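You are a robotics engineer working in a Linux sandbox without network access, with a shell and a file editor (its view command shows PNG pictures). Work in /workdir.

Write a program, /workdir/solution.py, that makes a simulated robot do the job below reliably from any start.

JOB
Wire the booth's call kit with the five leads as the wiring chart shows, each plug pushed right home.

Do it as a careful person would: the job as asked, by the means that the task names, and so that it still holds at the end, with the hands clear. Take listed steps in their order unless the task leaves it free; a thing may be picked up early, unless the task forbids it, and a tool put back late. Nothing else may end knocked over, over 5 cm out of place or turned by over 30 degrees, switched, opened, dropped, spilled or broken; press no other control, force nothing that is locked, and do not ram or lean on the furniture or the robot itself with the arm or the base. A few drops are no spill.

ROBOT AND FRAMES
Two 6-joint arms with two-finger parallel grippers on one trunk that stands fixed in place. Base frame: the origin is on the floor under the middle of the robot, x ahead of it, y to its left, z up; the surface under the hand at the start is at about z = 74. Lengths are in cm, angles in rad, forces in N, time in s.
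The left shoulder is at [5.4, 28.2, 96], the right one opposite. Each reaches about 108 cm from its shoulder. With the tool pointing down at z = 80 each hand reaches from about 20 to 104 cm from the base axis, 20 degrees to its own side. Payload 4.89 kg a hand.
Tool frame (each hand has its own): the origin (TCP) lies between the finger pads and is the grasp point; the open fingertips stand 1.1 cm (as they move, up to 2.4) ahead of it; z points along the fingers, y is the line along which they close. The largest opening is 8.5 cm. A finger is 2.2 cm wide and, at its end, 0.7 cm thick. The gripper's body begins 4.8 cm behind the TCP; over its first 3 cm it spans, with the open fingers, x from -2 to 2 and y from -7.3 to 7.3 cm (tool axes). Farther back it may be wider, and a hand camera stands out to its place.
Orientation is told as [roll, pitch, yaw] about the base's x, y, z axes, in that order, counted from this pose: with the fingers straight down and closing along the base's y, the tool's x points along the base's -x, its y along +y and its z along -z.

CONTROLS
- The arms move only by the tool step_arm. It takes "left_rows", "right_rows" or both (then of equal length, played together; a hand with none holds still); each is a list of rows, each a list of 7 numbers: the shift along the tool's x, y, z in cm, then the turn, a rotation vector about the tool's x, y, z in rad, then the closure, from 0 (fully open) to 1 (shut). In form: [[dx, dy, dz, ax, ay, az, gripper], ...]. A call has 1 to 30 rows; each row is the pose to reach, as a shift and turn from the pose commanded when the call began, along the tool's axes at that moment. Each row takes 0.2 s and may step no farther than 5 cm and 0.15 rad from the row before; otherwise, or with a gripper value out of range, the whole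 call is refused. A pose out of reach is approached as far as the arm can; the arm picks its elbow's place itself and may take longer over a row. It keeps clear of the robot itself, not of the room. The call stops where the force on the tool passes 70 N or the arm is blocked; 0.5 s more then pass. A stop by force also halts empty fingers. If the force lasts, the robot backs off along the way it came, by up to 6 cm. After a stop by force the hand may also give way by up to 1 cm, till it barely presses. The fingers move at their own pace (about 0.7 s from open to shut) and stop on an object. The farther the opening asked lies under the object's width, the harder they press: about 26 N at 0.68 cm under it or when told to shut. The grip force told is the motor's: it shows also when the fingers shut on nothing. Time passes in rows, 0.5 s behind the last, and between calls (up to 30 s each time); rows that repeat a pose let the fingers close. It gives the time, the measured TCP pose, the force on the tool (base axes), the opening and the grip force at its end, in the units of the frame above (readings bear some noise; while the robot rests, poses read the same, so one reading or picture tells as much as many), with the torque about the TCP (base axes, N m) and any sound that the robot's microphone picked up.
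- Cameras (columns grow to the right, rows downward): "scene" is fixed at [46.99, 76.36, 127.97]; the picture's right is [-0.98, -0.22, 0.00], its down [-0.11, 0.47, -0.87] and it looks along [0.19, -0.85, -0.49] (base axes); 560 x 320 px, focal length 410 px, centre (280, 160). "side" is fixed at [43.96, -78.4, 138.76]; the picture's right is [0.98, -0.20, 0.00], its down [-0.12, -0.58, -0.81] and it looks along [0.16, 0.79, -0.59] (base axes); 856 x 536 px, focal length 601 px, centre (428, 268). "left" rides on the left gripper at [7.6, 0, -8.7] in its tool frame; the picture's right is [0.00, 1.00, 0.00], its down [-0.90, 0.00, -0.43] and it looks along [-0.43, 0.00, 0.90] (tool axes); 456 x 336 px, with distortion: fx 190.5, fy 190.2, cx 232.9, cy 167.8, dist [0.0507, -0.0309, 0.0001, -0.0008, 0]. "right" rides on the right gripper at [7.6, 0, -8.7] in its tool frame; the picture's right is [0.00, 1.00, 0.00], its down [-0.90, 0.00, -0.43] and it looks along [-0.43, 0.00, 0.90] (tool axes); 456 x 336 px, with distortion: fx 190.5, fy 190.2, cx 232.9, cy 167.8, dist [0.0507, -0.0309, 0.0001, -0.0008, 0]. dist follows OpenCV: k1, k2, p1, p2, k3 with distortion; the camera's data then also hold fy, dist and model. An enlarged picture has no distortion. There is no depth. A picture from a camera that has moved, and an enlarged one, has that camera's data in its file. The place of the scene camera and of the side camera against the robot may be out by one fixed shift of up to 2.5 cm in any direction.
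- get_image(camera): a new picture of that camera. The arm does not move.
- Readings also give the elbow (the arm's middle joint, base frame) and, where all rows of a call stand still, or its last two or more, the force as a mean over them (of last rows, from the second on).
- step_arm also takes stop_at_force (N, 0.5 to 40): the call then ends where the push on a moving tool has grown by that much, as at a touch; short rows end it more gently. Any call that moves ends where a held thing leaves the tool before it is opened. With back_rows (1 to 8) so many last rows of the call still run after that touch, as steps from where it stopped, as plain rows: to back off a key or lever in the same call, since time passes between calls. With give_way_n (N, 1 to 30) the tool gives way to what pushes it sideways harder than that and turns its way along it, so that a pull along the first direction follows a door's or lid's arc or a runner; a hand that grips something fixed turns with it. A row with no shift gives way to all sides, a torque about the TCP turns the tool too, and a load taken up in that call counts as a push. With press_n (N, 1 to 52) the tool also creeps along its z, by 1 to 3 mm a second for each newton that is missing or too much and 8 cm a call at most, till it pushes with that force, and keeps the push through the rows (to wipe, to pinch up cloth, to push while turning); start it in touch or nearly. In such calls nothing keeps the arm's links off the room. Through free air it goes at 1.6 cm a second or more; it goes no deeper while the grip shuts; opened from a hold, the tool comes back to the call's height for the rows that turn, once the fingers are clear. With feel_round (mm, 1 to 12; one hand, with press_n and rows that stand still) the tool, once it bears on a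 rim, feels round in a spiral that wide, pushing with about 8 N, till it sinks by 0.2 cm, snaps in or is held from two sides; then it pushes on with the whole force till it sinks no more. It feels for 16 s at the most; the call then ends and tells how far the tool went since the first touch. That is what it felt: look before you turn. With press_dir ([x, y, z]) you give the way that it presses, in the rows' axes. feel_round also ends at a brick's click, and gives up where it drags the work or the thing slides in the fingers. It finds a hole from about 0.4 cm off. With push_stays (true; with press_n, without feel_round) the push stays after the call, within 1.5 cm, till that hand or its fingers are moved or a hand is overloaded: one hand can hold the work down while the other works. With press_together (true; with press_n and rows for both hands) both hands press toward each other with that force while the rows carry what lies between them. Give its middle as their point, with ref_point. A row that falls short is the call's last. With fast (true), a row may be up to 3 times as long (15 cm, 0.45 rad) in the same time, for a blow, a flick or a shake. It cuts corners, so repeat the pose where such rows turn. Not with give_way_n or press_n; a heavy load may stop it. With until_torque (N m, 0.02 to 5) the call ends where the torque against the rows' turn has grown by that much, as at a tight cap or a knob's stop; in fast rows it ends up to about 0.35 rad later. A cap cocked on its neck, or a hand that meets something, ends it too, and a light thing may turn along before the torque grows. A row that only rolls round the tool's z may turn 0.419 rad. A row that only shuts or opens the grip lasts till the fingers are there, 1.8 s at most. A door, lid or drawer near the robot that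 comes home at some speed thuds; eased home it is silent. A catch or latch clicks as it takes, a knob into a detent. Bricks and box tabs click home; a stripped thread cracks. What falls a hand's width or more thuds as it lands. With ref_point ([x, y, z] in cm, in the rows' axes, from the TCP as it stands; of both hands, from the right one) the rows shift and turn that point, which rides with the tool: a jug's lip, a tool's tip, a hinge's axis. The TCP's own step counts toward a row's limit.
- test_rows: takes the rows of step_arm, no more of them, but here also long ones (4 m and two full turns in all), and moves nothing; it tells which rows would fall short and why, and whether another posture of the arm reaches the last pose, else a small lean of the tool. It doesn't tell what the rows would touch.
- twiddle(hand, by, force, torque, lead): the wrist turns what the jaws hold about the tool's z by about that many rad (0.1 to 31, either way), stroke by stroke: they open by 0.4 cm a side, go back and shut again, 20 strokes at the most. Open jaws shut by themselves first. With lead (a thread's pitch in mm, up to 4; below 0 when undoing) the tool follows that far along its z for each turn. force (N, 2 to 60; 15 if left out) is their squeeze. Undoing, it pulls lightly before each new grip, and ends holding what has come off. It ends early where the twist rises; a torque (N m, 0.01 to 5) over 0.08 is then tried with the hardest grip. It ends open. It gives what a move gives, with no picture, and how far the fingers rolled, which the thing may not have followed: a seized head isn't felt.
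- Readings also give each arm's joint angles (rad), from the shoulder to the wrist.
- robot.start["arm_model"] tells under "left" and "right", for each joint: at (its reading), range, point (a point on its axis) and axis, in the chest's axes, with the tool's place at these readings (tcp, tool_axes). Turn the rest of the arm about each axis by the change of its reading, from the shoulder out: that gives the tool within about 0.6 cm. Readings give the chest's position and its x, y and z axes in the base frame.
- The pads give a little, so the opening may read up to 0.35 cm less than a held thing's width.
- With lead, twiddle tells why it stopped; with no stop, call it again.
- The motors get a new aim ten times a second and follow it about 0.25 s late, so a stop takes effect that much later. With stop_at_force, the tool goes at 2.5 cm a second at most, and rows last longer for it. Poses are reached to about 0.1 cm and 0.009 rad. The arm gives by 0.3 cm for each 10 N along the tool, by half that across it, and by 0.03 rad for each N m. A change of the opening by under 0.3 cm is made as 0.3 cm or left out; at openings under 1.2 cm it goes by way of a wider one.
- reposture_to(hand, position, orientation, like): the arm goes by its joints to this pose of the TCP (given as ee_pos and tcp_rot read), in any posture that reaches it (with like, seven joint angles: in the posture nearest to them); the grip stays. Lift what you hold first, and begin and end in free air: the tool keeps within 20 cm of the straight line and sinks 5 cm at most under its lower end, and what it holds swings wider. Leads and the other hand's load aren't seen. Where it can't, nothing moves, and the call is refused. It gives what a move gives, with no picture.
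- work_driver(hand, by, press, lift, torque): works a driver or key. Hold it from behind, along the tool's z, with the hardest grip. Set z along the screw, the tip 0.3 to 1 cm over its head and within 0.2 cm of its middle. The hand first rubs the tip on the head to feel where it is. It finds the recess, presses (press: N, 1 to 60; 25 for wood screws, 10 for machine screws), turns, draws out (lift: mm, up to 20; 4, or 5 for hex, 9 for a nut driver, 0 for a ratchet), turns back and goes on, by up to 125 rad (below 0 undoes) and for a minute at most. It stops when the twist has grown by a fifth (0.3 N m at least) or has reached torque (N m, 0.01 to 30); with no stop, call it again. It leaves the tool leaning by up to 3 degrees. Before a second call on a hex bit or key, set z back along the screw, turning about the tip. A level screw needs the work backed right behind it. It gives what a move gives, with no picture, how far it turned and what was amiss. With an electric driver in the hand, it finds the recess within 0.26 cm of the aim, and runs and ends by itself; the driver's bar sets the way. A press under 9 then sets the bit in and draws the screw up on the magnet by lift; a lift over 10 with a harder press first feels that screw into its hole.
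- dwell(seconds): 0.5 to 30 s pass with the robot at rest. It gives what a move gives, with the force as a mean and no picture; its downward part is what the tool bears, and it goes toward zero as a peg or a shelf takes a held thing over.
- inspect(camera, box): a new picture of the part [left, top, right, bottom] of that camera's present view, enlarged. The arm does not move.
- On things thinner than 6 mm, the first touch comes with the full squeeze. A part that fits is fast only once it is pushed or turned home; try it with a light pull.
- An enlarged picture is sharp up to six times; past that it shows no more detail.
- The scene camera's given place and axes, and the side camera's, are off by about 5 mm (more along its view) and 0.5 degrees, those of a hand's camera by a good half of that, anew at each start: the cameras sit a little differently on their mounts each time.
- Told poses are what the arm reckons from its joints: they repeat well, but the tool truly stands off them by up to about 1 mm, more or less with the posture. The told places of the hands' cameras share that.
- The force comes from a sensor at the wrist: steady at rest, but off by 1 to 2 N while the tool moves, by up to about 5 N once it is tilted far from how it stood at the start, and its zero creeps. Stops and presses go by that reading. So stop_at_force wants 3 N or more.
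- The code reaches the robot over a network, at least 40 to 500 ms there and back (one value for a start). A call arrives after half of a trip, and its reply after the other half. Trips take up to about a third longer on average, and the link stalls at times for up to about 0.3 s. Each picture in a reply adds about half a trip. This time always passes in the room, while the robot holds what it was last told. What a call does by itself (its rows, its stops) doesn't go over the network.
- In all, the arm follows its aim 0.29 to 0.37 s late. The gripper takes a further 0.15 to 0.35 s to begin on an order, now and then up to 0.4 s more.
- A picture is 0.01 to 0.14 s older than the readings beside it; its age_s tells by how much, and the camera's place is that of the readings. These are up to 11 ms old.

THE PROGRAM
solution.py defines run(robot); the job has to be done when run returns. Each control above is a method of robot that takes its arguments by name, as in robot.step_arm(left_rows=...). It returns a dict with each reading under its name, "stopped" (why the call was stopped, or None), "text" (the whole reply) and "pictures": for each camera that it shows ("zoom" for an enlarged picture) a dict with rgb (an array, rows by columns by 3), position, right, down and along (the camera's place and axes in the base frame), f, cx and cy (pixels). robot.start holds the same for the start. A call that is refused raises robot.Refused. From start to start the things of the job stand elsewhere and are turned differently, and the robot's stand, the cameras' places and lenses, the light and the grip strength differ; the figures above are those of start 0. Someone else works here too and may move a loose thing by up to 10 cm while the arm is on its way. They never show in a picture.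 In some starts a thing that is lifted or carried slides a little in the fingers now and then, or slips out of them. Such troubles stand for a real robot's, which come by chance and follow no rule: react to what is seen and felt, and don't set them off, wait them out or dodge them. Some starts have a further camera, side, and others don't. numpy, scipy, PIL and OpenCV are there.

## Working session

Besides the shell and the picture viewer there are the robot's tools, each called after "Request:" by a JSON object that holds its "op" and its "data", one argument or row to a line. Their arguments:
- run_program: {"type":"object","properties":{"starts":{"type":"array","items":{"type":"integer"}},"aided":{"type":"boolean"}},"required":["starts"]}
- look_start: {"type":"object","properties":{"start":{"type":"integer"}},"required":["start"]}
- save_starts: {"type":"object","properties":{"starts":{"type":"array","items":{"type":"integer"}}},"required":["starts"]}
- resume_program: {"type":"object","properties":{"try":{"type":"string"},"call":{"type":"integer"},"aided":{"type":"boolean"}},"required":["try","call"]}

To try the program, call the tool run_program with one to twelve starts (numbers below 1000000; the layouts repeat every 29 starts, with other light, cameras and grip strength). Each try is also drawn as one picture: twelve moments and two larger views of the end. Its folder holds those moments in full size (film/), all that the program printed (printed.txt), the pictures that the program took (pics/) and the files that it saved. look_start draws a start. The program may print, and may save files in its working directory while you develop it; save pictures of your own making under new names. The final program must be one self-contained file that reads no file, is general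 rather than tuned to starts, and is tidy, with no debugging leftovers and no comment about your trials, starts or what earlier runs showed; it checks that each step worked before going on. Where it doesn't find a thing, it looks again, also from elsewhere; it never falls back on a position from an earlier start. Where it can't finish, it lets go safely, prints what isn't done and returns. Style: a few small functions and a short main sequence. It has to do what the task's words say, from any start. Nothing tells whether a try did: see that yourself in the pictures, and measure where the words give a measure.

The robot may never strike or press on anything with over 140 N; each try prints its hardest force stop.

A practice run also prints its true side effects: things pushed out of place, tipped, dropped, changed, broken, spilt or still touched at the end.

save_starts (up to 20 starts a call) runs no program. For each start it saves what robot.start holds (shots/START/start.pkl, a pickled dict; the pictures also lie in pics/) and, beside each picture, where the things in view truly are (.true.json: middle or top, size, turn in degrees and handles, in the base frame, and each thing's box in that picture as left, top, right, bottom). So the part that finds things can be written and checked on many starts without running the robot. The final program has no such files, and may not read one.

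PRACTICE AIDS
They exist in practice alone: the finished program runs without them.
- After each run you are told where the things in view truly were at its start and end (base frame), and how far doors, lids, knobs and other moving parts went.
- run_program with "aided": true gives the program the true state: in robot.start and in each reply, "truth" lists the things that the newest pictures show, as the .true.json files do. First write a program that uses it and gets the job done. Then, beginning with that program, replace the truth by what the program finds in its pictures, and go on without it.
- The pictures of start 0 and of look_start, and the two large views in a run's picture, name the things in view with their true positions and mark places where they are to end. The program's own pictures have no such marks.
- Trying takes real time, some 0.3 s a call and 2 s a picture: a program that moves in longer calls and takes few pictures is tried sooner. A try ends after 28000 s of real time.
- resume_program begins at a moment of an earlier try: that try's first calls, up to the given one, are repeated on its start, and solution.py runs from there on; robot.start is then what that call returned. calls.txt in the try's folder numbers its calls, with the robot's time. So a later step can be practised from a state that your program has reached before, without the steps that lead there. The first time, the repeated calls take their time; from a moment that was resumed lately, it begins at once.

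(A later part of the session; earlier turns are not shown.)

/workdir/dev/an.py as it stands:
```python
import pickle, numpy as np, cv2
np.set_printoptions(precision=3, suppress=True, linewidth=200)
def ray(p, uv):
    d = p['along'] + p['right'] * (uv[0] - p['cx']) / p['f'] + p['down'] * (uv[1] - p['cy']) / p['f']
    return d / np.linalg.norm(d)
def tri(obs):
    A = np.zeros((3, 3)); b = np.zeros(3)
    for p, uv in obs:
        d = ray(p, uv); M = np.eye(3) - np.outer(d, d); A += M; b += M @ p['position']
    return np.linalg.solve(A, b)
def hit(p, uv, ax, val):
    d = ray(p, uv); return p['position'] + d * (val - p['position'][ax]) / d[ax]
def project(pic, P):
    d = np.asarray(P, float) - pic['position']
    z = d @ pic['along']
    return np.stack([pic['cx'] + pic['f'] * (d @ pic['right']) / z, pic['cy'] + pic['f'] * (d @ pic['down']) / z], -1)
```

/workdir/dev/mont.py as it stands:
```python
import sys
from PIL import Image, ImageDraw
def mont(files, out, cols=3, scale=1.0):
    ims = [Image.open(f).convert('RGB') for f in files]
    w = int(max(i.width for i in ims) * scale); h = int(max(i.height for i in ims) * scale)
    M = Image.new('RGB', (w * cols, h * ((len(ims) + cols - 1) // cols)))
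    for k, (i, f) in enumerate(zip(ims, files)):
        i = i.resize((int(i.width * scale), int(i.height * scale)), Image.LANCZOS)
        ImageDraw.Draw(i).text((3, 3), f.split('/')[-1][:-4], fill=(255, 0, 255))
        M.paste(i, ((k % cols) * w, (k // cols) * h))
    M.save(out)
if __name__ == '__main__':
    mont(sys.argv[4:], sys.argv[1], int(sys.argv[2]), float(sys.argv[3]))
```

Request:
{"op": "run_program", "data": {
  "starts": [30,31,32,34,36,39,43,44,49,53,56,57]
}}

```text
start 30: the program ran to its end; ended at 5 s after 4 calls; force stops 0; side effects: none; picture: runs/008_start30/film.png
truly, at the start (base frame, cm): blue lead middle [55.2, 13.0, 74.4]; blue plug middle [63.6, 22.9, 74.6], turned -61.0 degrees; blue plug middle [68.0, 14.5, 74.6], turned -63.0 degrees; red lead middle [52.4, 33.5, 74.3]; red plug middle [60.6, 43.4, 74.6], turned -62.0 degrees; red plug middle [65.2, 34.9, 74.6], turned -62.0 degrees; black lead middle [54.6, 4.4, 74.3]; black plug middle [66.5, 8.4, 74.6], turned -94.0 degrees; black plug middle [66.4, -0.8, 74.6], turned -94.0 degrees; green lead middle [48.6, -15.2, 74.3]; green plug middle [57.6, -8.6, 74.5], turned -62.0 degrees; green plug middle [62.1, -17.1, 74.5], turned -62.0 degrees; yellow lead middle [42.8, -24.2, 74.2]; yellow plug middle [55.7, -22.2, 74.5], turned -103.0 degrees; yellow plug middle [53.5, -31.5, 74.5], turned -103.0 degrees; wiring chart middle [97.2, 23.0, 87.3], turned -88.0 degrees
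truly, at the end (base frame, cm): blue lead middle [55.2, 13.0, 74.4]; blue plug middle [63.6, 22.9, 74.6], turned -61.0 degrees; blue plug middle [68.0, 14.5, 74.6], turned -63.0 degrees; red lead middle [52.4, 33.5, 74.3]; red plug middle [60.6, 43.4, 74.6], turned -62.0 degrees; red plug middle [65.2, 34.9, 74.6], turned -62.0 degrees; black lead middle [54.6, 4.4, 74.3]; black plug middle [66.5, 8.4, 74.6], turned -94.0 degrees; black plug middle [66.4, -0.8, 74.6], turned -94.0 degrees; green lead middle [48.6, -15.2, 74.3]; green plug middle [57.6, -8.6, 74.5], turned -62.0 degrees; green plug middle [62.1, -17.1, 74.5], turned -62.0 degrees; yellow lead middle [42.8, -24.2, 74.2]; yellow plug middle [55.7, -22.2, 74.5], turned -103.0 degrees; yellow plug middle [53.5, -31.5, 74.5], turned -103.0 degrees

start 31: the program ran to its end; ended at 4 s after 4 calls; force stops 0; side effects: none; picture: runs/008_start31/film.png
truly, at the start (base frame, cm): blue lead middle [48.7, 15.5, 74.3]; blue plug middle [61.4, 12.8, 74.6], turned -124.0 degrees; blue plug middle [56.0, 4.9, 74.6], turned -124.0 degrees; red lead middle [55.8, 28.3, 74.3]; red plug middle [68.5, 27.3, 74.6], turned -117.0 degrees; red plug middle [64.2, 18.7, 74.6], turned -117.0 degrees; black lead middle [53.2, -14.6, 74.4]; black plug middle [60.2, -4.2, 74.6], turned -57.0 degrees; black plug middle [65.8, -12.0, 74.6], turned -58.0 degrees; green lead middle [49.4, -19.9, 74.3]; green plug middle [61.9, -17.1, 74.6], turned -98.0 degrees; green plug middle [60.3, -26.5, 74.5], turned -99.0 degrees; yellow lead middle [46.3, -39.5, 74.3]; yellow plug middle [57.1, -32.4, 74.5], turned -78.0 degrees; yellow plug middle [59.1, -41.8, 74.5], turned -78.0 degrees; tap bonnet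 middle [78.0, -61.0, 76.3], turned -90.0 degrees
truly, at the end (base frame, cm): blue lead middle [48.7, 15.5, 74.3]; blue plug middle [61.4, 12.8, 74.6], turned -124.0 degrees; blue plug middle [56.0, 4.9, 74.6], turned -124.0 degrees; red lead middle [55.8, 28.3, 74.3]; red plug middle [68.5, 27.3, 74.6], turned -117.0 degrees; red plug middle [64.2, 18.7, 74.6], turned -117.0 degrees; black lead middle [53.2, -14.6, 74.4]; black plug middle [60.2, -4.2, 74.6], turned -57.0 degrees; black plug middle [65.8, -12.0, 74.6], turned -58.0 degrees; green lead middle [49.4, -19.9, 74.3]; green plug middle [61.9, -17.1, 74.6], turned -98.0 degrees; green plug middle [60.3, -26.5, 74.5], turned -99.0 degrees; yellow lead middle [46.3, -39.5, 74.3]; yellow plug middle [57.1, -32.4, 74.5], turned -78.0 degrees; yellow plug middle [59.1, -41.8, 74.5], turned -78.0 degrees

start 32: the program ran to its end; ended at 4 s after 4 calls; force stops 0; side effects: none; picture: runs/008_start32/film.png
truly, at the start (base frame, cm): blue lead middle [47.7, 8.3, 74.3]; blue plug middle [59.8, 12.9, 74.6], turned -90.0 degrees; blue plug middle [59.7, 3.3, 74.6], turned -90.0 degrees; red lead middle [52.3, 26.8, 74.3]; red plug middle [61.0, 36.1, 74.6], turned -65.0 degrees; red plug middle [65.1, 27.4, 74.6], turned -65.0 degrees; black lead middle [50.7, 1.1, 74.4]; black plug middle [61.4, 8.0, 74.6], turned -80.0 degrees; black plug middle [63.3, -1.5, 74.6], turned -81.0 degrees; green lead middle [51.9, -26.3, 74.3]; green plug middle [62.1, -19.3, 74.5], turned -73.0 degrees; green plug middle [64.9, -28.4, 74.5], turned -73.0 degrees; yellow lead middle [46.6, -37.0, 74.3]; yellow plug middle [57.9, -30.5, 74.5], turned -82.0 degrees; yellow plug middle [59.3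, -40.0, 74.5], turned -82.0 degrees
truly, at the end (base frame, cm): blue lead middle [47.7, 8.3, 74.3]; blue plug middle [59.8, 12.9, 74.6], turned -90.0 degrees; blue plug middle [59.7, 3.3, 74.6], turned -90.0 degrees; red lead middle [52.3, 26.8, 74.3]; red plug middle [61.0, 36.1, 74.6], turned -65.0 degrees; red plug middle [65.1, 27.4, 74.6], turned -65.0 degrees; black lead middle [50.7, 1.1, 74.4]; black plug middle [61.4, 8.0, 74.6], turned -80.0 degrees; black plug middle [63.3, -1.5, 74.6], turned -81.0 degrees; green lead middle [51.9, -26.3, 74.3]; green plug middle [62.1, -19.3, 74.5], turned -73.0 degrees; green plug middle [64.9, -28.4, 74.5], turned -73.0 degrees; yellow lead middle [46.6, -37.0, 74.3]; yellow plug middle [57.9, -30.5, 74.5], turned -82.0 degrees; yellow plug middle [59.3, -40.0, 74.5], turned -82.0 degrees

start 34: the program ran to its end; ended at 4 s after 4 calls; force stops 0; side effects: none; picture: runs/008_start34/film.png
truly, at the start (base frame, cm): blue lead middle [40.1, 5.1, 74.3]; blue plug middle [52.5, 8.8, 74.6], turned -95.0 degrees; blue plug middle [51.6, -0.8, 74.6], turned -95.0 degrees; red lead middle [43.2, 24.6, 74.3]; red plug middle [53.7, 31.9, 74.6], turned -77.0 degrees; red plug middle [55.8, 22.6, 74.6], turned -77.0 degrees; black lead middle [54.4, -5.7, 74.6]; black plug middle [64.0, 2.1, 74.6], turned -72.0 degrees; black plug middle [67.1, -7.0, 74.6], turned -72.0 degrees; green lead middle [48.1, -19.7, 74.3]; green plug middle [59.8, -14.8, 74.5], turned -89.0 degrees; green plug middle [60.0, -24.4, 74.5], turned -89.0 degrees; yellow lead middle [33.2, -24.9, 73.8]; yellow plug middle [44.8, -19.1, 74.6], turned -85.0 degrees; yellow plug middle [45.6, -28.7, 74.5], turned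 -85.0 degrees
truly, at the end (base frame, cm): blue lead middle [40.1, 5.1, 74.3]; blue plug middle [52.5, 8.8, 74.6], turned -95.0 degrees; blue plug middle [51.6, -0.8, 74.6], turned -95.0 degrees; red lead middle [43.2, 24.6, 74.3]; red plug middle [53.7, 31.9, 74.6], turned -77.0 degrees; red plug middle [55.8, 22.6, 74.6], turned -77.0 degrees; black lead middle [54.4, -5.7, 74.6]; black plug middle [64.0, 2.1, 74.6], turned -72.0 degrees; black plug middle [67.1, -7.0, 74.6], turned -72.0 degrees; green lead middle [48.1, -19.7, 74.3]; green plug middle [59.8, -14.8, 74.5], turned -89.0 degrees; green plug middle [60.0, -24.4, 74.5], turned -89.0 degrees; yellow lead middle [33.2, -24.9, 73.8]; yellow plug middle [44.8, -19.1, 74.6], turned -85.0 degrees; yellow plug middle [45.6, -28.7, 74.5], turned -85.0 degrees

start 36: the program ran to its end; ended at 5 s after 4 calls; force stops 0; side effects: none; picture: runs/008_start36/film.png
truly, at the start (base frame, cm): blue lead middle [50.8, 4.5, 74.4]; blue plug middle [62.9, 9.3, 74.7], turned -89.0 degrees; blue plug middle [62.8, -0.3, 74.6], turned -90.0 degrees; red lead middle [59.3, 5.9, 74.3]; red plug middle [68.9, 14.3, 74.6], turned -71.0 degrees; red plug middle [72.1, 5.3, 74.6], turned -71.0 degrees; black lead middle [61.2, -10.4, 74.3]; black plug middle [73.3, -6.9, 74.6], turned -91.0 degrees; black plug middle [72.7, -16.2, 74.6], turned -98.0 degrees; green lead middle [57.0, -20.6, 74.3]; green plug middle [69.5, -22.3, 74.5], turned -119.0 degrees; green plug middle [65.0, -30.5, 74.5], turned -120.0 degrees; yellow lead middle [64.9, -45.6, 74.3]; yellow plug middle [77.7, -43.2, 74.5], turned -101.0 degrees; yellow plug middle [75.8, -52.6, 74.5], turned -101.0 degrees
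truly, at the end (base frame, cm): blue lead middle [50.8, 4.5, 74.4]; blue plug middle [62.9, 9.3, 74.7], turned -89.0 degrees; blue plug middle [62.8, -0.3, 74.6], turned -90.0 degrees; red lead middle [59.3, 5.9, 74.3]; red plug middle [68.9, 14.3, 74.6], turned -71.0 degrees; red plug middle [72.1, 5.3, 74.6], turned -71.0 degrees; black lead middle [61.2, -10.4, 74.3]; black plug middle [73.3, -6.9, 74.6], turned -91.0 degrees; black plug middle [72.7, -16.2, 74.6], turned -98.0 degrees; green lead middle [57.0, -20.6, 74.3]; green plug middle [69.5, -22.3, 74.5], turned -119.0 degrees; green plug middle [65.0, -30.5, 74.5], turned -120.0 degrees; yellow lead middle [64.9, -45.6, 74.3]; yellow plug middle [77.7, -43.2, 74.5], turned -101.0 degrees; yellow plug middle [75.8, -52.6, 74.5], turned -101.0 degrees

start 39: the program ran to its end; ended at 4 s after 4 calls; force stops 0; side effects: none; picture: runs/008_start39/film.png
truly, at the start (base frame, cm): blue lead middle [46.0, 23.6, 74.3]; blue plug middle [58.2, 27.8, 74.6], turned -93.0 degrees; blue plug middle [57.8, 18.2, 74.6], turned -93.0 degrees; red lead middle [47.7, 50.4, 74.3]; red plug middle [60.4, 50.8, 74.6], turned -110.0 degrees; red plug middle [57.2, 41.8, 74.6], turned -110.0 degrees; black lead middle [41.7, 17.2, 74.4]; black plug middle [52.9, 23.2, 74.6], turned -84.0 degrees; black plug middle [54.0, 13.6, 74.6], turned -84.0 degrees; green lead middle [39.0, -6.0, 74.3]; green plug middle [50.9, -1.5, 74.5], turned -91.0 degrees; green plug middle [50.7, -11.1, 74.5], turned -91.0 degrees; yellow lead middle [39.4, -17.6, 74.3]; yellow plug middle [52.3, -19.1, 74.5], turned -118.0 degrees; yellow plug middle [47.7, -27.5, 74.5], turned -118.0 degrees; wiring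 chart middle [91.0, 25.1, 87.3], turned -97.0 degrees
truly, at the end (base frame, cm): blue lead middle [46.0, 23.6, 74.3]; blue plug middle [58.2, 27.8, 74.6], turned -93.0 degrees; blue plug middle [57.8, 18.2, 74.6], turned -93.0 degrees; red lead middle [47.7, 50.4, 74.3]; red plug middle [60.4, 50.8, 74.6], turned -110.0 degrees; red plug middle [57.2, 41.8, 74.6], turned -110.0 degrees; black lead middle [41.7, 17.2, 74.4]; black plug middle [52.9, 23.2, 74.6], turned -84.0 degrees; black plug middle [54.0, 13.6, 74.6], turned -84.0 degrees; green lead middle [39.0, -6.0, 74.3]; green plug middle [50.9, -1.5, 74.5], turned -91.0 degrees; green plug middle [50.7, -11.1, 74.5], turned -91.0 degrees; yellow lead middle [39.4, -17.6, 74.3]; yellow plug middle [52.3, -19.1, 74.5], turned -118.0 degrees; yellow plug middle [47.7, -27.5, 74.5], turned -118.0 degrees; tap bonnet middle [73.0, -46.0, 76.3], turned -90.0 degrees

start 43: the program ran to its end; ended at 3 s after 4 calls; force stops 0; side effects: none; picture: runs/008_start43/film.png
truly, at the start (base frame, cm): blue lead middle [45.6, 0.9, 74.5]; blue plug middle [52.9, 12.1, 74.6], turned -57.0 degrees; blue plug middle [57.9, 3.6, 74.7], turned -51.0 degrees; red lead middle [44.3, 20.6, 74.3]; red plug middle [53.0, 30.0, 74.6], turned -65.0 degrees; red plug middle [57.1, 21.4, 74.6], turned -65.0 degrees; black lead middle [49.1, -6.1, 74.3]; black plug middle [60.8, -1.2, 74.6], turned -86.0 degrees; black plug middle [61.0, -10.7, 74.6], turned -89.0 degrees; green lead middle [47.7, -8.9, 74.5]; green plug middle [60.0, -5.1, 74.5], turned -93.0 degrees; green plug middle [58.9, -14.6, 74.5], turned -97.0 degrees; yellow lead middle [49.8, -42.6, 74.3]; yellow plug middle [62.1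, -38.4, 74.5], turned -93.0 degrees; yellow plug middle [61.6, -48.0, 74.5], turned -93.0 degrees; wiring chart middle [90.6, 11.2, 87.3], turned -92.0 degrees
truly, at the end (base frame, cm): blue lead middle [45.6, 0.9, 74.5]; blue plug middle [52.9, 12.1, 74.6], turned -57.0 degrees; blue plug middle [57.9, 3.6, 74.7], turned -51.0 degrees; red lead middle [44.3, 20.6, 74.3]; red plug middle [53.0, 30.0, 74.6], turned -65.0 degrees; red plug middle [57.1, 21.4, 74.6], turned -65.0 degrees; black lead middle [49.1, -6.1, 74.3]; black plug middle [60.8, -1.2, 74.6], turned -86.0 degrees; black plug middle [61.0, -10.7, 74.6], turned -89.0 degrees; green lead middle [47.7, -8.9, 74.5]; green plug middle [60.0, -5.1, 74.5], turned -93.0 degrees; green plug middle [58.9, -14.6, 74.5], turned -97.0 degrees; yellow lead middle [49.8, -42.6, 74.3]; yellow plug middle [62.1, -38.4, 74.5], turned -93.0 degrees; yellow plug middle [61.6, -48.0, 74.5], turned -93.0 degrees

start 44: the program ran to its end; ended at 6 s after 4 calls; force stops 0; side effects: none; picture: runs/008_start44/film.png
truly, at the start (base frame, cm): blue lead middle [67.4, 7.5, 74.3]; blue plug middle [79.6, 11.7, 74.6], turned -93.0 degrees; blue plug middle [79.2, 2.1, 74.6], turned -93.0 degrees; red lead middle [62.3, 21.1, 74.3]; red plug middle [74.6, 24.6, 74.6], turned -96.0 degrees; red plug middle [73.6, 15.1, 74.6], turned -96.0 degrees; black lead middle [65.2, -15.5, 74.3]; black plug middle [75.6, -8.6, 74.6], turned -78.0 degrees; black plug middle [78.1, -17.9, 74.6], turned -76.0 degrees; green lead middle [66.4, -25.5, 74.4]; green plug middle [79.0, -25.2, 74.5], turned -108.0 degrees; green plug middle [76.3, -33.4, 74.5], turned -108.0 degrees; yellow lead middle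 [60.4, -47.3, 74.3]; yellow plug middle [71.1, -40.0, 74.5], turned -77.0 degrees; yellow plug middle [73.2, -49.3, 74.5], turned -77.0 degrees
truly, at the end (base frame, cm): blue lead middle [67.4, 7.5, 74.3]; blue plug middle [79.6, 11.7, 74.6], turned -93.0 degrees; blue plug middle [79.2, 2.1, 74.6], turned -93.0 degrees; red lead middle [62.3, 21.1, 74.3]; red plug middle [74.6, 24.6, 74.6], turned -96.0 degrees; red plug middle [73.6, 15.1, 74.6], turned -96.0 degrees; black lead middle [65.2, -15.5, 74.3]; black plug middle [75.6, -8.6, 74.6], turned -78.0 degrees; black plug middle [78.1, -17.9, 74.6], turned -76.0 degrees; green lead middle [66.4, -25.5, 74.4]; green plug middle [79.0, -25.2, 74.5], turned -108.0 degrees; green plug middle [76.3, -33.4, 74.5], turned -108.0 degrees; yellow lead middle [60.4, -47.3, 74.3]; yellow plug middle [71.1, -40.0, 74.5], turned -77.0 degrees; yellow plug middle [73.2, -49.3, 74.5], turned -77.0 degrees

start 49: the program ran to its end; ended at 4 s after 4 calls; force stops 0; side effects: none; picture: runs/008_start49/film.png
truly, at the start (base frame, cm): blue lead middle [62.2, 22.8, 74.3]; blue plug middle [75.1, 24.0, 74.6], turned -106.0 degrees; blue plug middle [72.4, 14.8, 74.6], turned -106.0 degrees; red lead middle [67.5, 34.1, 74.3]; red plug middle [75.9, 43.6, 74.6], turned -63.0 degrees; red plug middle [80.2, 35.1, 74.6], turned -63.0 degrees; black lead middle [63.6, 7.2, 74.3]; black plug middle [76.1, 9.7, 74.6], turned -101.0 degrees; black plug middle [74.3, 0.2, 74.6], turned -101.0 degrees; green lead middle [65.7, -17.9, 74.3]; green plug middle [72.0, -6.8, 74.5], turned -51.0 degrees; green plug middle [77.9, -14.3, 74.5], turned -51.0 degrees; yellow lead middle [64.0, -30.9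, 74.3]; yellow plug middle [75.9, -25.6, 74.5], turned -88.0 degrees; yellow plug middle [76.3, -35.2, 74.5], turned -88.0 degrees
truly, at the end (base frame, cm): blue lead middle [62.2, 22.8, 74.3]; blue plug middle [75.1, 24.0, 74.6], turned -106.0 degrees; blue plug middle [72.4, 14.8, 74.6], turned -106.0 degrees; red lead middle [67.5, 34.1, 74.3]; red plug middle [75.9, 43.6, 74.6], turned -63.0 degrees; red plug middle [80.2, 35.1, 74.6], turned -63.0 degrees; black lead middle [63.6, 7.2, 74.3]; black plug middle [76.1, 9.7, 74.6], turned -101.0 degrees; black plug middle [74.3, 0.2, 74.6], turned -101.0 degrees; green lead middle [65.7, -17.9, 74.3]; green plug middle [72.0, -6.8, 74.5], turned -51.0 degrees; green plug middle [77.9, -14.3, 74.5], turned -51.0 degrees; yellow lead middle [64.0, -30.9, 74.3]; yellow plug middle [75.9, -25.6, 74.5], turned -88.0 degrees; yellow plug middle [76.3, -35.2, 74.5], turned -88.0 degrees

start 53: the program ran to its end; ended at 4 s after 4 calls; force stops 0; side effects: none; picture: runs/008_start53/film.png
truly, at the start (base frame, cm): blue lead middle [61.5, 12.5, 74.3]; blue plug middle [74.3, 14.1, 74.6], turned -104.0 degrees; blue plug middle [71.9, 4.8, 74.6], turned -104.0 degrees; red lead middle [61.4, 24.8, 74.3]; red plug middle [71.7, 32.5, 74.6], turned -75.0 degrees; red plug middle [74.1, 23.2, 74.6], turned -75.0 degrees; black lead middle [71.3, -2.8, 74.4]; black plug middle [82.0, 4.0, 74.6], turned -80.0 degrees; black plug middle [83.6, -5.5, 74.6], turned -80.0 degrees; green lead middle [58.8, -13.0, 74.2]; green plug middle [70.1, -7.0, 74.5], turned -84.0 degrees; green plug middle [71.0, -16.5, 74.5], turned -84.0 degrees; yellow lead middle [71.0, -46.7, 74.3]; yellow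 plug middle [80.9, -38.3, 74.5], turned -71.0 degrees; yellow plug middle [84.0, -47.3, 74.5], turned -71.0 degrees
truly, at the end (base frame, cm): blue lead middle [61.5, 12.5, 74.3]; blue plug middle [74.3, 14.1, 74.6], turned -104.0 degrees; blue plug middle [71.9, 4.8, 74.6], turned -104.0 degrees; red lead middle [61.4, 24.8, 74.3]; red plug middle [71.7, 32.5, 74.6], turned -75.0 degrees; red plug middle [74.1, 23.2, 74.6], turned -75.0 degrees; black lead middle [71.3, -2.8, 74.4]; black plug middle [82.0, 4.0, 74.6], turned -80.0 degrees; black plug middle [83.6, -5.5, 74.6], turned -80.0 degrees; green lead middle [58.8, -13.0, 74.2]; green plug middle [70.1, -7.0, 74.5], turned -84.0 degrees; green plug middle [71.0, -16.5, 74.5], turned -84.0 degrees; yellow lead middle [71.0, -46.7, 74.3]; yellow plug middle [80.9, -38.3, 74.5], turned -71.0 degrees; yellow plug middle [84.0, -47.3, 74.5], turned -71.0 degrees

start 56: the program ran to its end; ended at 4 s after 4 calls; force stops 0; side effects: none; picture: runs/008_start56/film.png
truly, at the start (base frame, cm): blue lead middle [55.9, -3.9, 74.4]; blue plug middle [68.2, 0.2, 74.6], turned -93.0 degrees; blue plug middle [67.7, -9.4, 74.6], turned -93.0 degrees; red lead middle [52.5, 12.4, 74.3]; red plug middle [64.9, 15.5, 74.6], turned -98.0 degrees; red plug middle [63.6, 6.0, 74.6], turned -98.0 degrees; black lead middle [55.1, -11.8, 74.3]; black plug middle [65.4, -4.2, 74.6], turned -75.0 degrees; black plug middle [67.8, -13.5, 74.6], turned -75.0 degrees; green lead middle [47.9, -13.8, 74.4]; green plug middle [60.4, -11.2, 74.5], turned -100.0 degrees; green plug middle [58.7, -20.6, 74.5], turned -100.0 degrees; yellow lead middle [54.0, -43.5, 74.3]; yellow plug middle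 [66.9, -42.2, 74.5], turned -106.0 degrees; yellow plug middle [64.3, -51.4, 74.5], turned -106.0 degrees; tap bonnet middle [78.0, -66.0, 76.3], turned -90.0 degrees
truly, at the end (base frame, cm): blue lead middle [55.9, -3.9, 74.4]; blue plug middle [68.2, 0.2, 74.6], turned -93.0 degrees; blue plug middle [67.7, -9.4, 74.6], turned -93.0 degrees; red lead middle [52.5, 12.4, 74.3]; red plug middle [64.9, 15.5, 74.6], turned -98.0 degrees; red plug middle [63.6, 6.0, 74.6], turned -98.0 degrees; black lead middle [55.1, -11.8, 74.3]; black plug middle [65.4, -4.2, 74.6], turned -75.0 degrees; black plug middle [67.8, -13.5, 74.6], turned -75.0 degrees; green lead middle [47.9, -13.8, 74.4]; green plug middle [60.4, -11.2, 74.5], turned -100.0 degrees; green plug middle [58.7, -20.6, 74.5], turned -100.0 degrees; yellow lead middle [54.0, -43.5, 74.3]; yellow plug middle [66.9, -42.2, 74.5], turned -106.0 degrees; yellow plug middle [64.3, -51.4, 74.5], turned -106.0 degrees

start 57: the program ran to its end; ended at 5 s after 4 calls; force stops 0; side effects: none; picture: runs/008_start57/film.png
truly, at the start (base frame, cm): blue lead middle [50.1, 19.1, 74.3]; blue plug middle [63.0, 20.8, 74.6], turned -104.0 degrees; blue plug middle [60.7, 11.5, 74.6], turned -104.0 degrees; red lead middle [41.7, 18.1, 74.4]; red plug middle [50.9, 26.8, 74.6], turned -68.0 degrees; red plug middle [54.6, 18.0, 74.6], turned -72.0 degrees; black lead middle [44.2, 4.0, 74.3]; black plug middle [56.6, 7.0, 74.6], turned -99.0 degrees; black plug middle [55.1, -2.5, 74.6], turned -99.0 degrees; green lead middle [42.3, -18.2, 74.5]; green plug middle [51.4, -9.3, 74.5], turned -69.0 degrees; green plug middle [55.1, -18.1, 74.5], turned -68.0 degrees; yellow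 lead middle [36.4, -19.2, 74.2]; yellow plug middle [48.8, -16.5, 74.5], turned -98.0 degrees; yellow plug middle [48.1, -24.0, 74.5], turned -89.0 degrees; wiring chart middle [91.6, 20.4, 87.3], turned -93.0 degrees
truly, at the end (base frame, cm): blue lead middle [50.1, 19.1, 74.3]; blue plug middle [63.0, 20.8, 74.6], turned -104.0 degrees; blue plug middle [60.7, 11.5, 74.6], turned -104.0 degrees; red lead middle [41.7, 18.1, 74.4]; red plug middle [50.9, 26.8, 74.6], turned -68.0 degrees; red plug middle [54.6, 18.0, 74.6], turned -72.0 degrees; black lead middle [44.2, 4.0, 74.3]; black plug middle [56.6, 7.0, 74.6], turned -99.0 degrees; black plug middle [55.1, -2.5, 74.6], turned -99.0 degrees; green lead middle [42.3, -18.2, 74.5]; green plug middle [51.4, -9.3, 74.5], turned -69.0 degrees; green plug middle [55.1, -18.1, 74.5], turned -68.0 degrees; yellow lead middle [36.4, -19.2, 74.2]; yellow plug middle [48.8, -16.5, 74.5], turned -98.0 degrees; yellow plug middle [48.1, -24.0, 74.5], turned -89.0 degrees
```

```bash
cd /workdir; ls runs; python3 dev/mont.py v/m.png 4 1 $(ls -d runs/* | tail -12 | sed 's/$/\/o_left.png/' | head -6) $(ls -d runs/* | tail -12 | sed 's/$/\/o_right.png/' | tail -10)
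```

```text
003_start0
004_start0
005_start0
006_start0
007_start0
008_start30
008_start31
008_start32
008_start34
008_start36
008_start39
008_start43
008_start44
008_start49
008_start53
008_start56
008_start57
```

View /workdir/v/m.png

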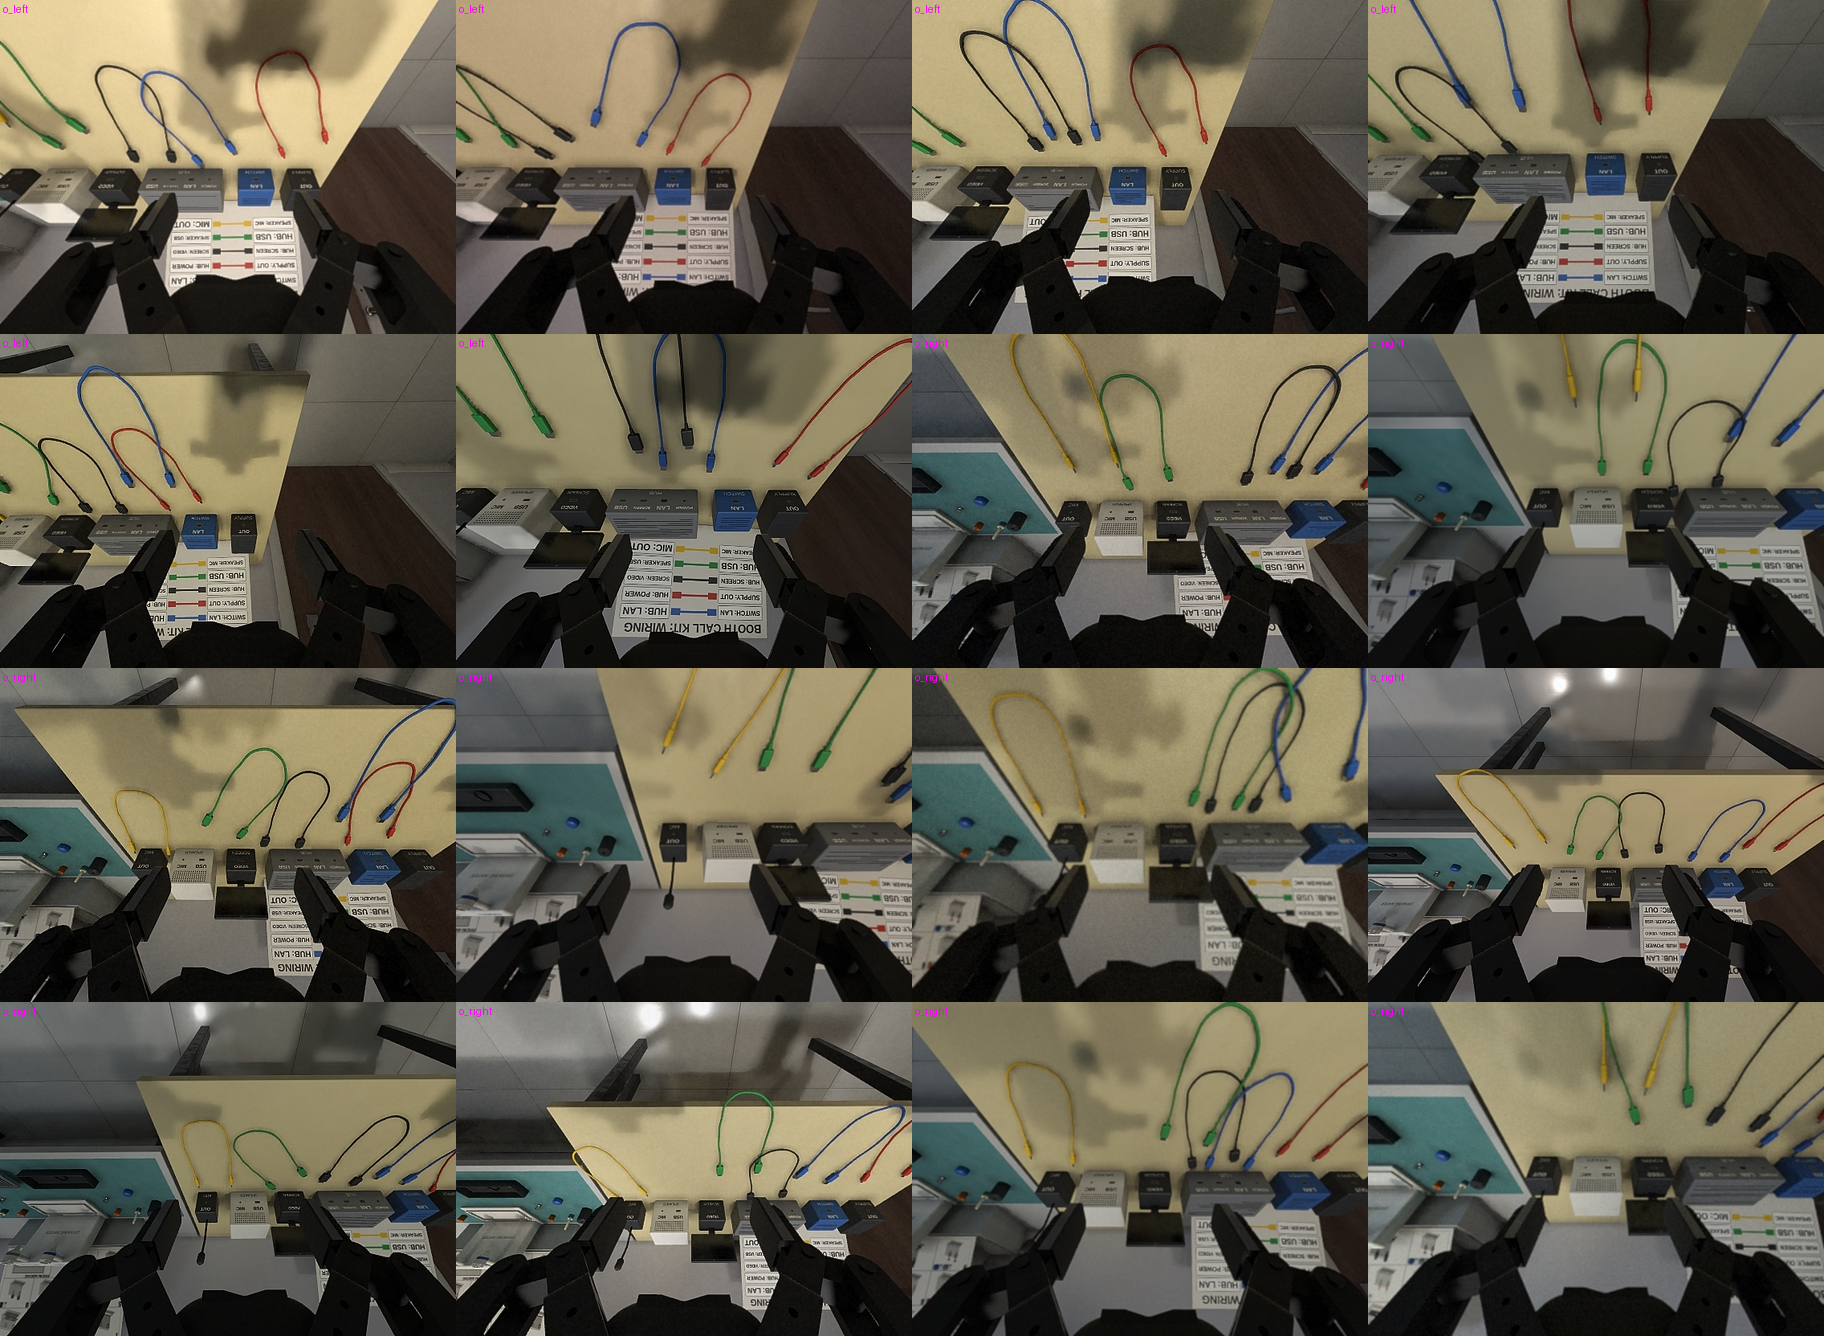

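```bash
cd /workdir; cat >> dev/an.py <<'EOF'
def rectify(pic, origin, u, v, shape, res):
    j, i = np.meshgrid(np.arange(shape[1]), np.arange(shape[0]))
    P = np.asarray(origin) + (j[..., None] * np.asarray(u) + i[..., None] * np.asarray(v)) * res
    uv = project(pic, P).astype(np.float32)
    return cv2.remap(pic['rgb'], uv[..., 0], uv[..., 1], cv2.INTER_LINEAR)
EOF
cat > dev/t1.py <<'EOF'
import sys, glob; sys.path.insert(0, 'dev')
from an import *
rows = []
for d in sorted(glob.glob('runs/008_*')):
    A = pickle.load(open(d + '/log.pkl', 'rb'))
    im = rectify(A['o_left'], [50, -10, 74], [0, 1, 0], [1, 0, 0], (300, 350), 0.2).astype(np.float32)
    m = ((im[..., 2] > 1.5 * im[..., 0]) & (im[..., 2] > im[..., 1] * 1.1) & (im[..., 2] > 25)).astype(np.uint8)
    m = cv2.morphologyEx(m, cv2.MORPH_CLOSE, np.ones((3, 3)))
    m = cv2.morphologyEx(m, cv2.MORPH_OPEN, np.ones((5, 25)))
    n, lab, st, _ = cv2.connectedComponentsWithStats(m)
    k = 1 + np.argmax(st[1:, 4]); top = st[k, 1]
    cols = np.nonzero(lab[top + 3] == k)[0]
    X = 50 + 0.2 * top; Y = -10 + 0.2 * cols.mean()
    print(d, X, Y, len(cols) * 0.2)
    X0 = round((X - 76.5) / 5) * 5 + 76.5; Y0 = round((Y - 24) / 5) * 5 + 24
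    a = rectify(A['o_left'], [X0, Y0 + 20, 86], [0, -1, 0], [0, 0, -1], (130, 450), 0.1)
    b = rectify(A['o_right'], [X0, Y0 - 25, 86], [0, -1, 0], [0, 0, -1], (130, 450), 0.1)
    rows.append(np.hstack([a, b]))
cv2.imwrite('v/m.png', np.vstack(rows)[..., ::-1])
EOF
python3 dev/t1.py
```

```text
runs/008_start30 80.8 30.200000000000003 10.600000000000001
runs/008_start31 81.0 17.8 10.600000000000001
runs/008_start32 79.6 17.8 11.0
runs/008_start34 74.0 24.4 11.0
runs/008_start36 87.4 11.0 11.4
runs/008_start39 74.8 36.900000000000006 11.600000000000001
runs/008_start43 74.6 17.0 10.600000000000001
runs/008_start44 100.2 11.700000000000003 10.8
runs/008_start49 94.6 30.5 11.200000000000001
runs/008_start53 98.6 17.5 10.8
runs/008_start56 80.8 10.900000000000002 11.200000000000001
runs/008_start57 74.6 24.300000000000004 10.8
```

View /workdir/v/m.png

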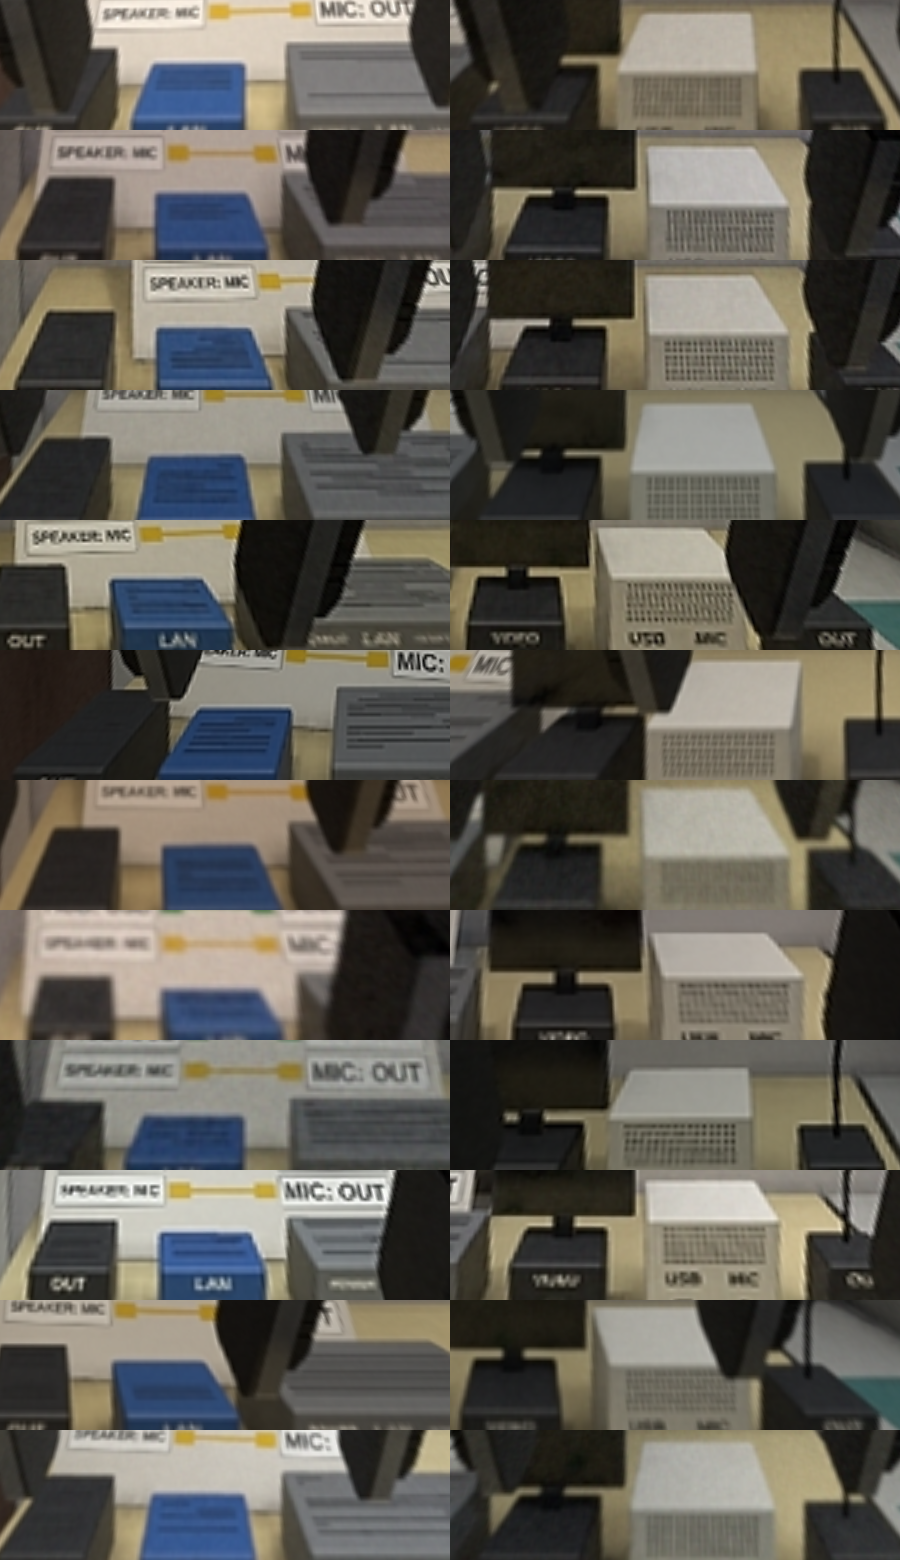

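```bash
cd /workdir; cat > dev/t1.py <<'EOF'
import sys, glob; sys.path.insert(0, 'dev')
from an import *
rows = []
def find_switch(pic):
    im = rectify(pic, [50, -10, 74], [0, 1, 0], [1, 0, 0], (300, 350), 0.2).astype(np.float32) + 8
    blue = np.log(im[..., 2] / im[..., 0])
    blue = np.clip((blue - np.median(blue[im[..., 1] > 40]) - 0.4) / 0.3, 0, 1).astype(np.float32)
    k = np.zeros((40, 62), np.float32)
    k[20:, 10:52] = 1; k[:20, 10:52] = -1; k[20:26, :10] = k[20:26, 52:] = -2
    s = cv2.filter2D(blue, -1, k / 840)
    i, j = np.unravel_index(s.argmax(), s.shape)
    return 50 + 0.2 * (i - 0.5), -10 + 0.2 * (j - 0.5), s.max()
for d in sorted(glob.glob('runs/008_*')):
    A = pickle.load(open(d + '/log.pkl', 'rb'))
    X, Y, s = find_switch(A['o_left'])
    print(d, X, Y, s)
    X0 = round((X - 76.5) / 5) * 5 + 76.5; Y0 = round((Y - 24) / 5) * 5 + 24
    a = rectify(A['o_left'], [X0, Y0 + 20, 85], [0, -1, 0], [0, 0, -1], (120, 450), 0.1)
    b = rectify(A['o_right'], [X0, Y0 - 25, 85], [0, -1, 0], [0, 0, -1], (120, 450), 0.1)
    rows.append(np.hstack([a, b]))
cv2.imwrite('v/m.png', np.vstack(rows)[..., ::-1])
EOF
python3 dev/t1.py
```

```text
runs/008_start30 72.3 29.1 0.7976606
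runs/008_start31 72.5 18.900000000000002 0.77820855
runs/008_start32 71.3 18.900000000000002 0.89572275
runs/008_start34 66.7 24.300000000000004 0.7672978
runs/008_start36 77.3 13.5 0.9128393
runs/008_start39 67.5 34.5 0.7970411
runs/008_start43 67.3 18.3 0.7595614
runs/008_start44 87.7 13.900000000000002 0.9131292
runs/008_start49 83.1 29.300000000000004 0.9134726
runs/008_start53 86.7 18.700000000000003 0.92964435
runs/008_start56 72.3 13.3 0.82700145
runs/008_start57 67.3 24.300000000000004 0.7456977
```

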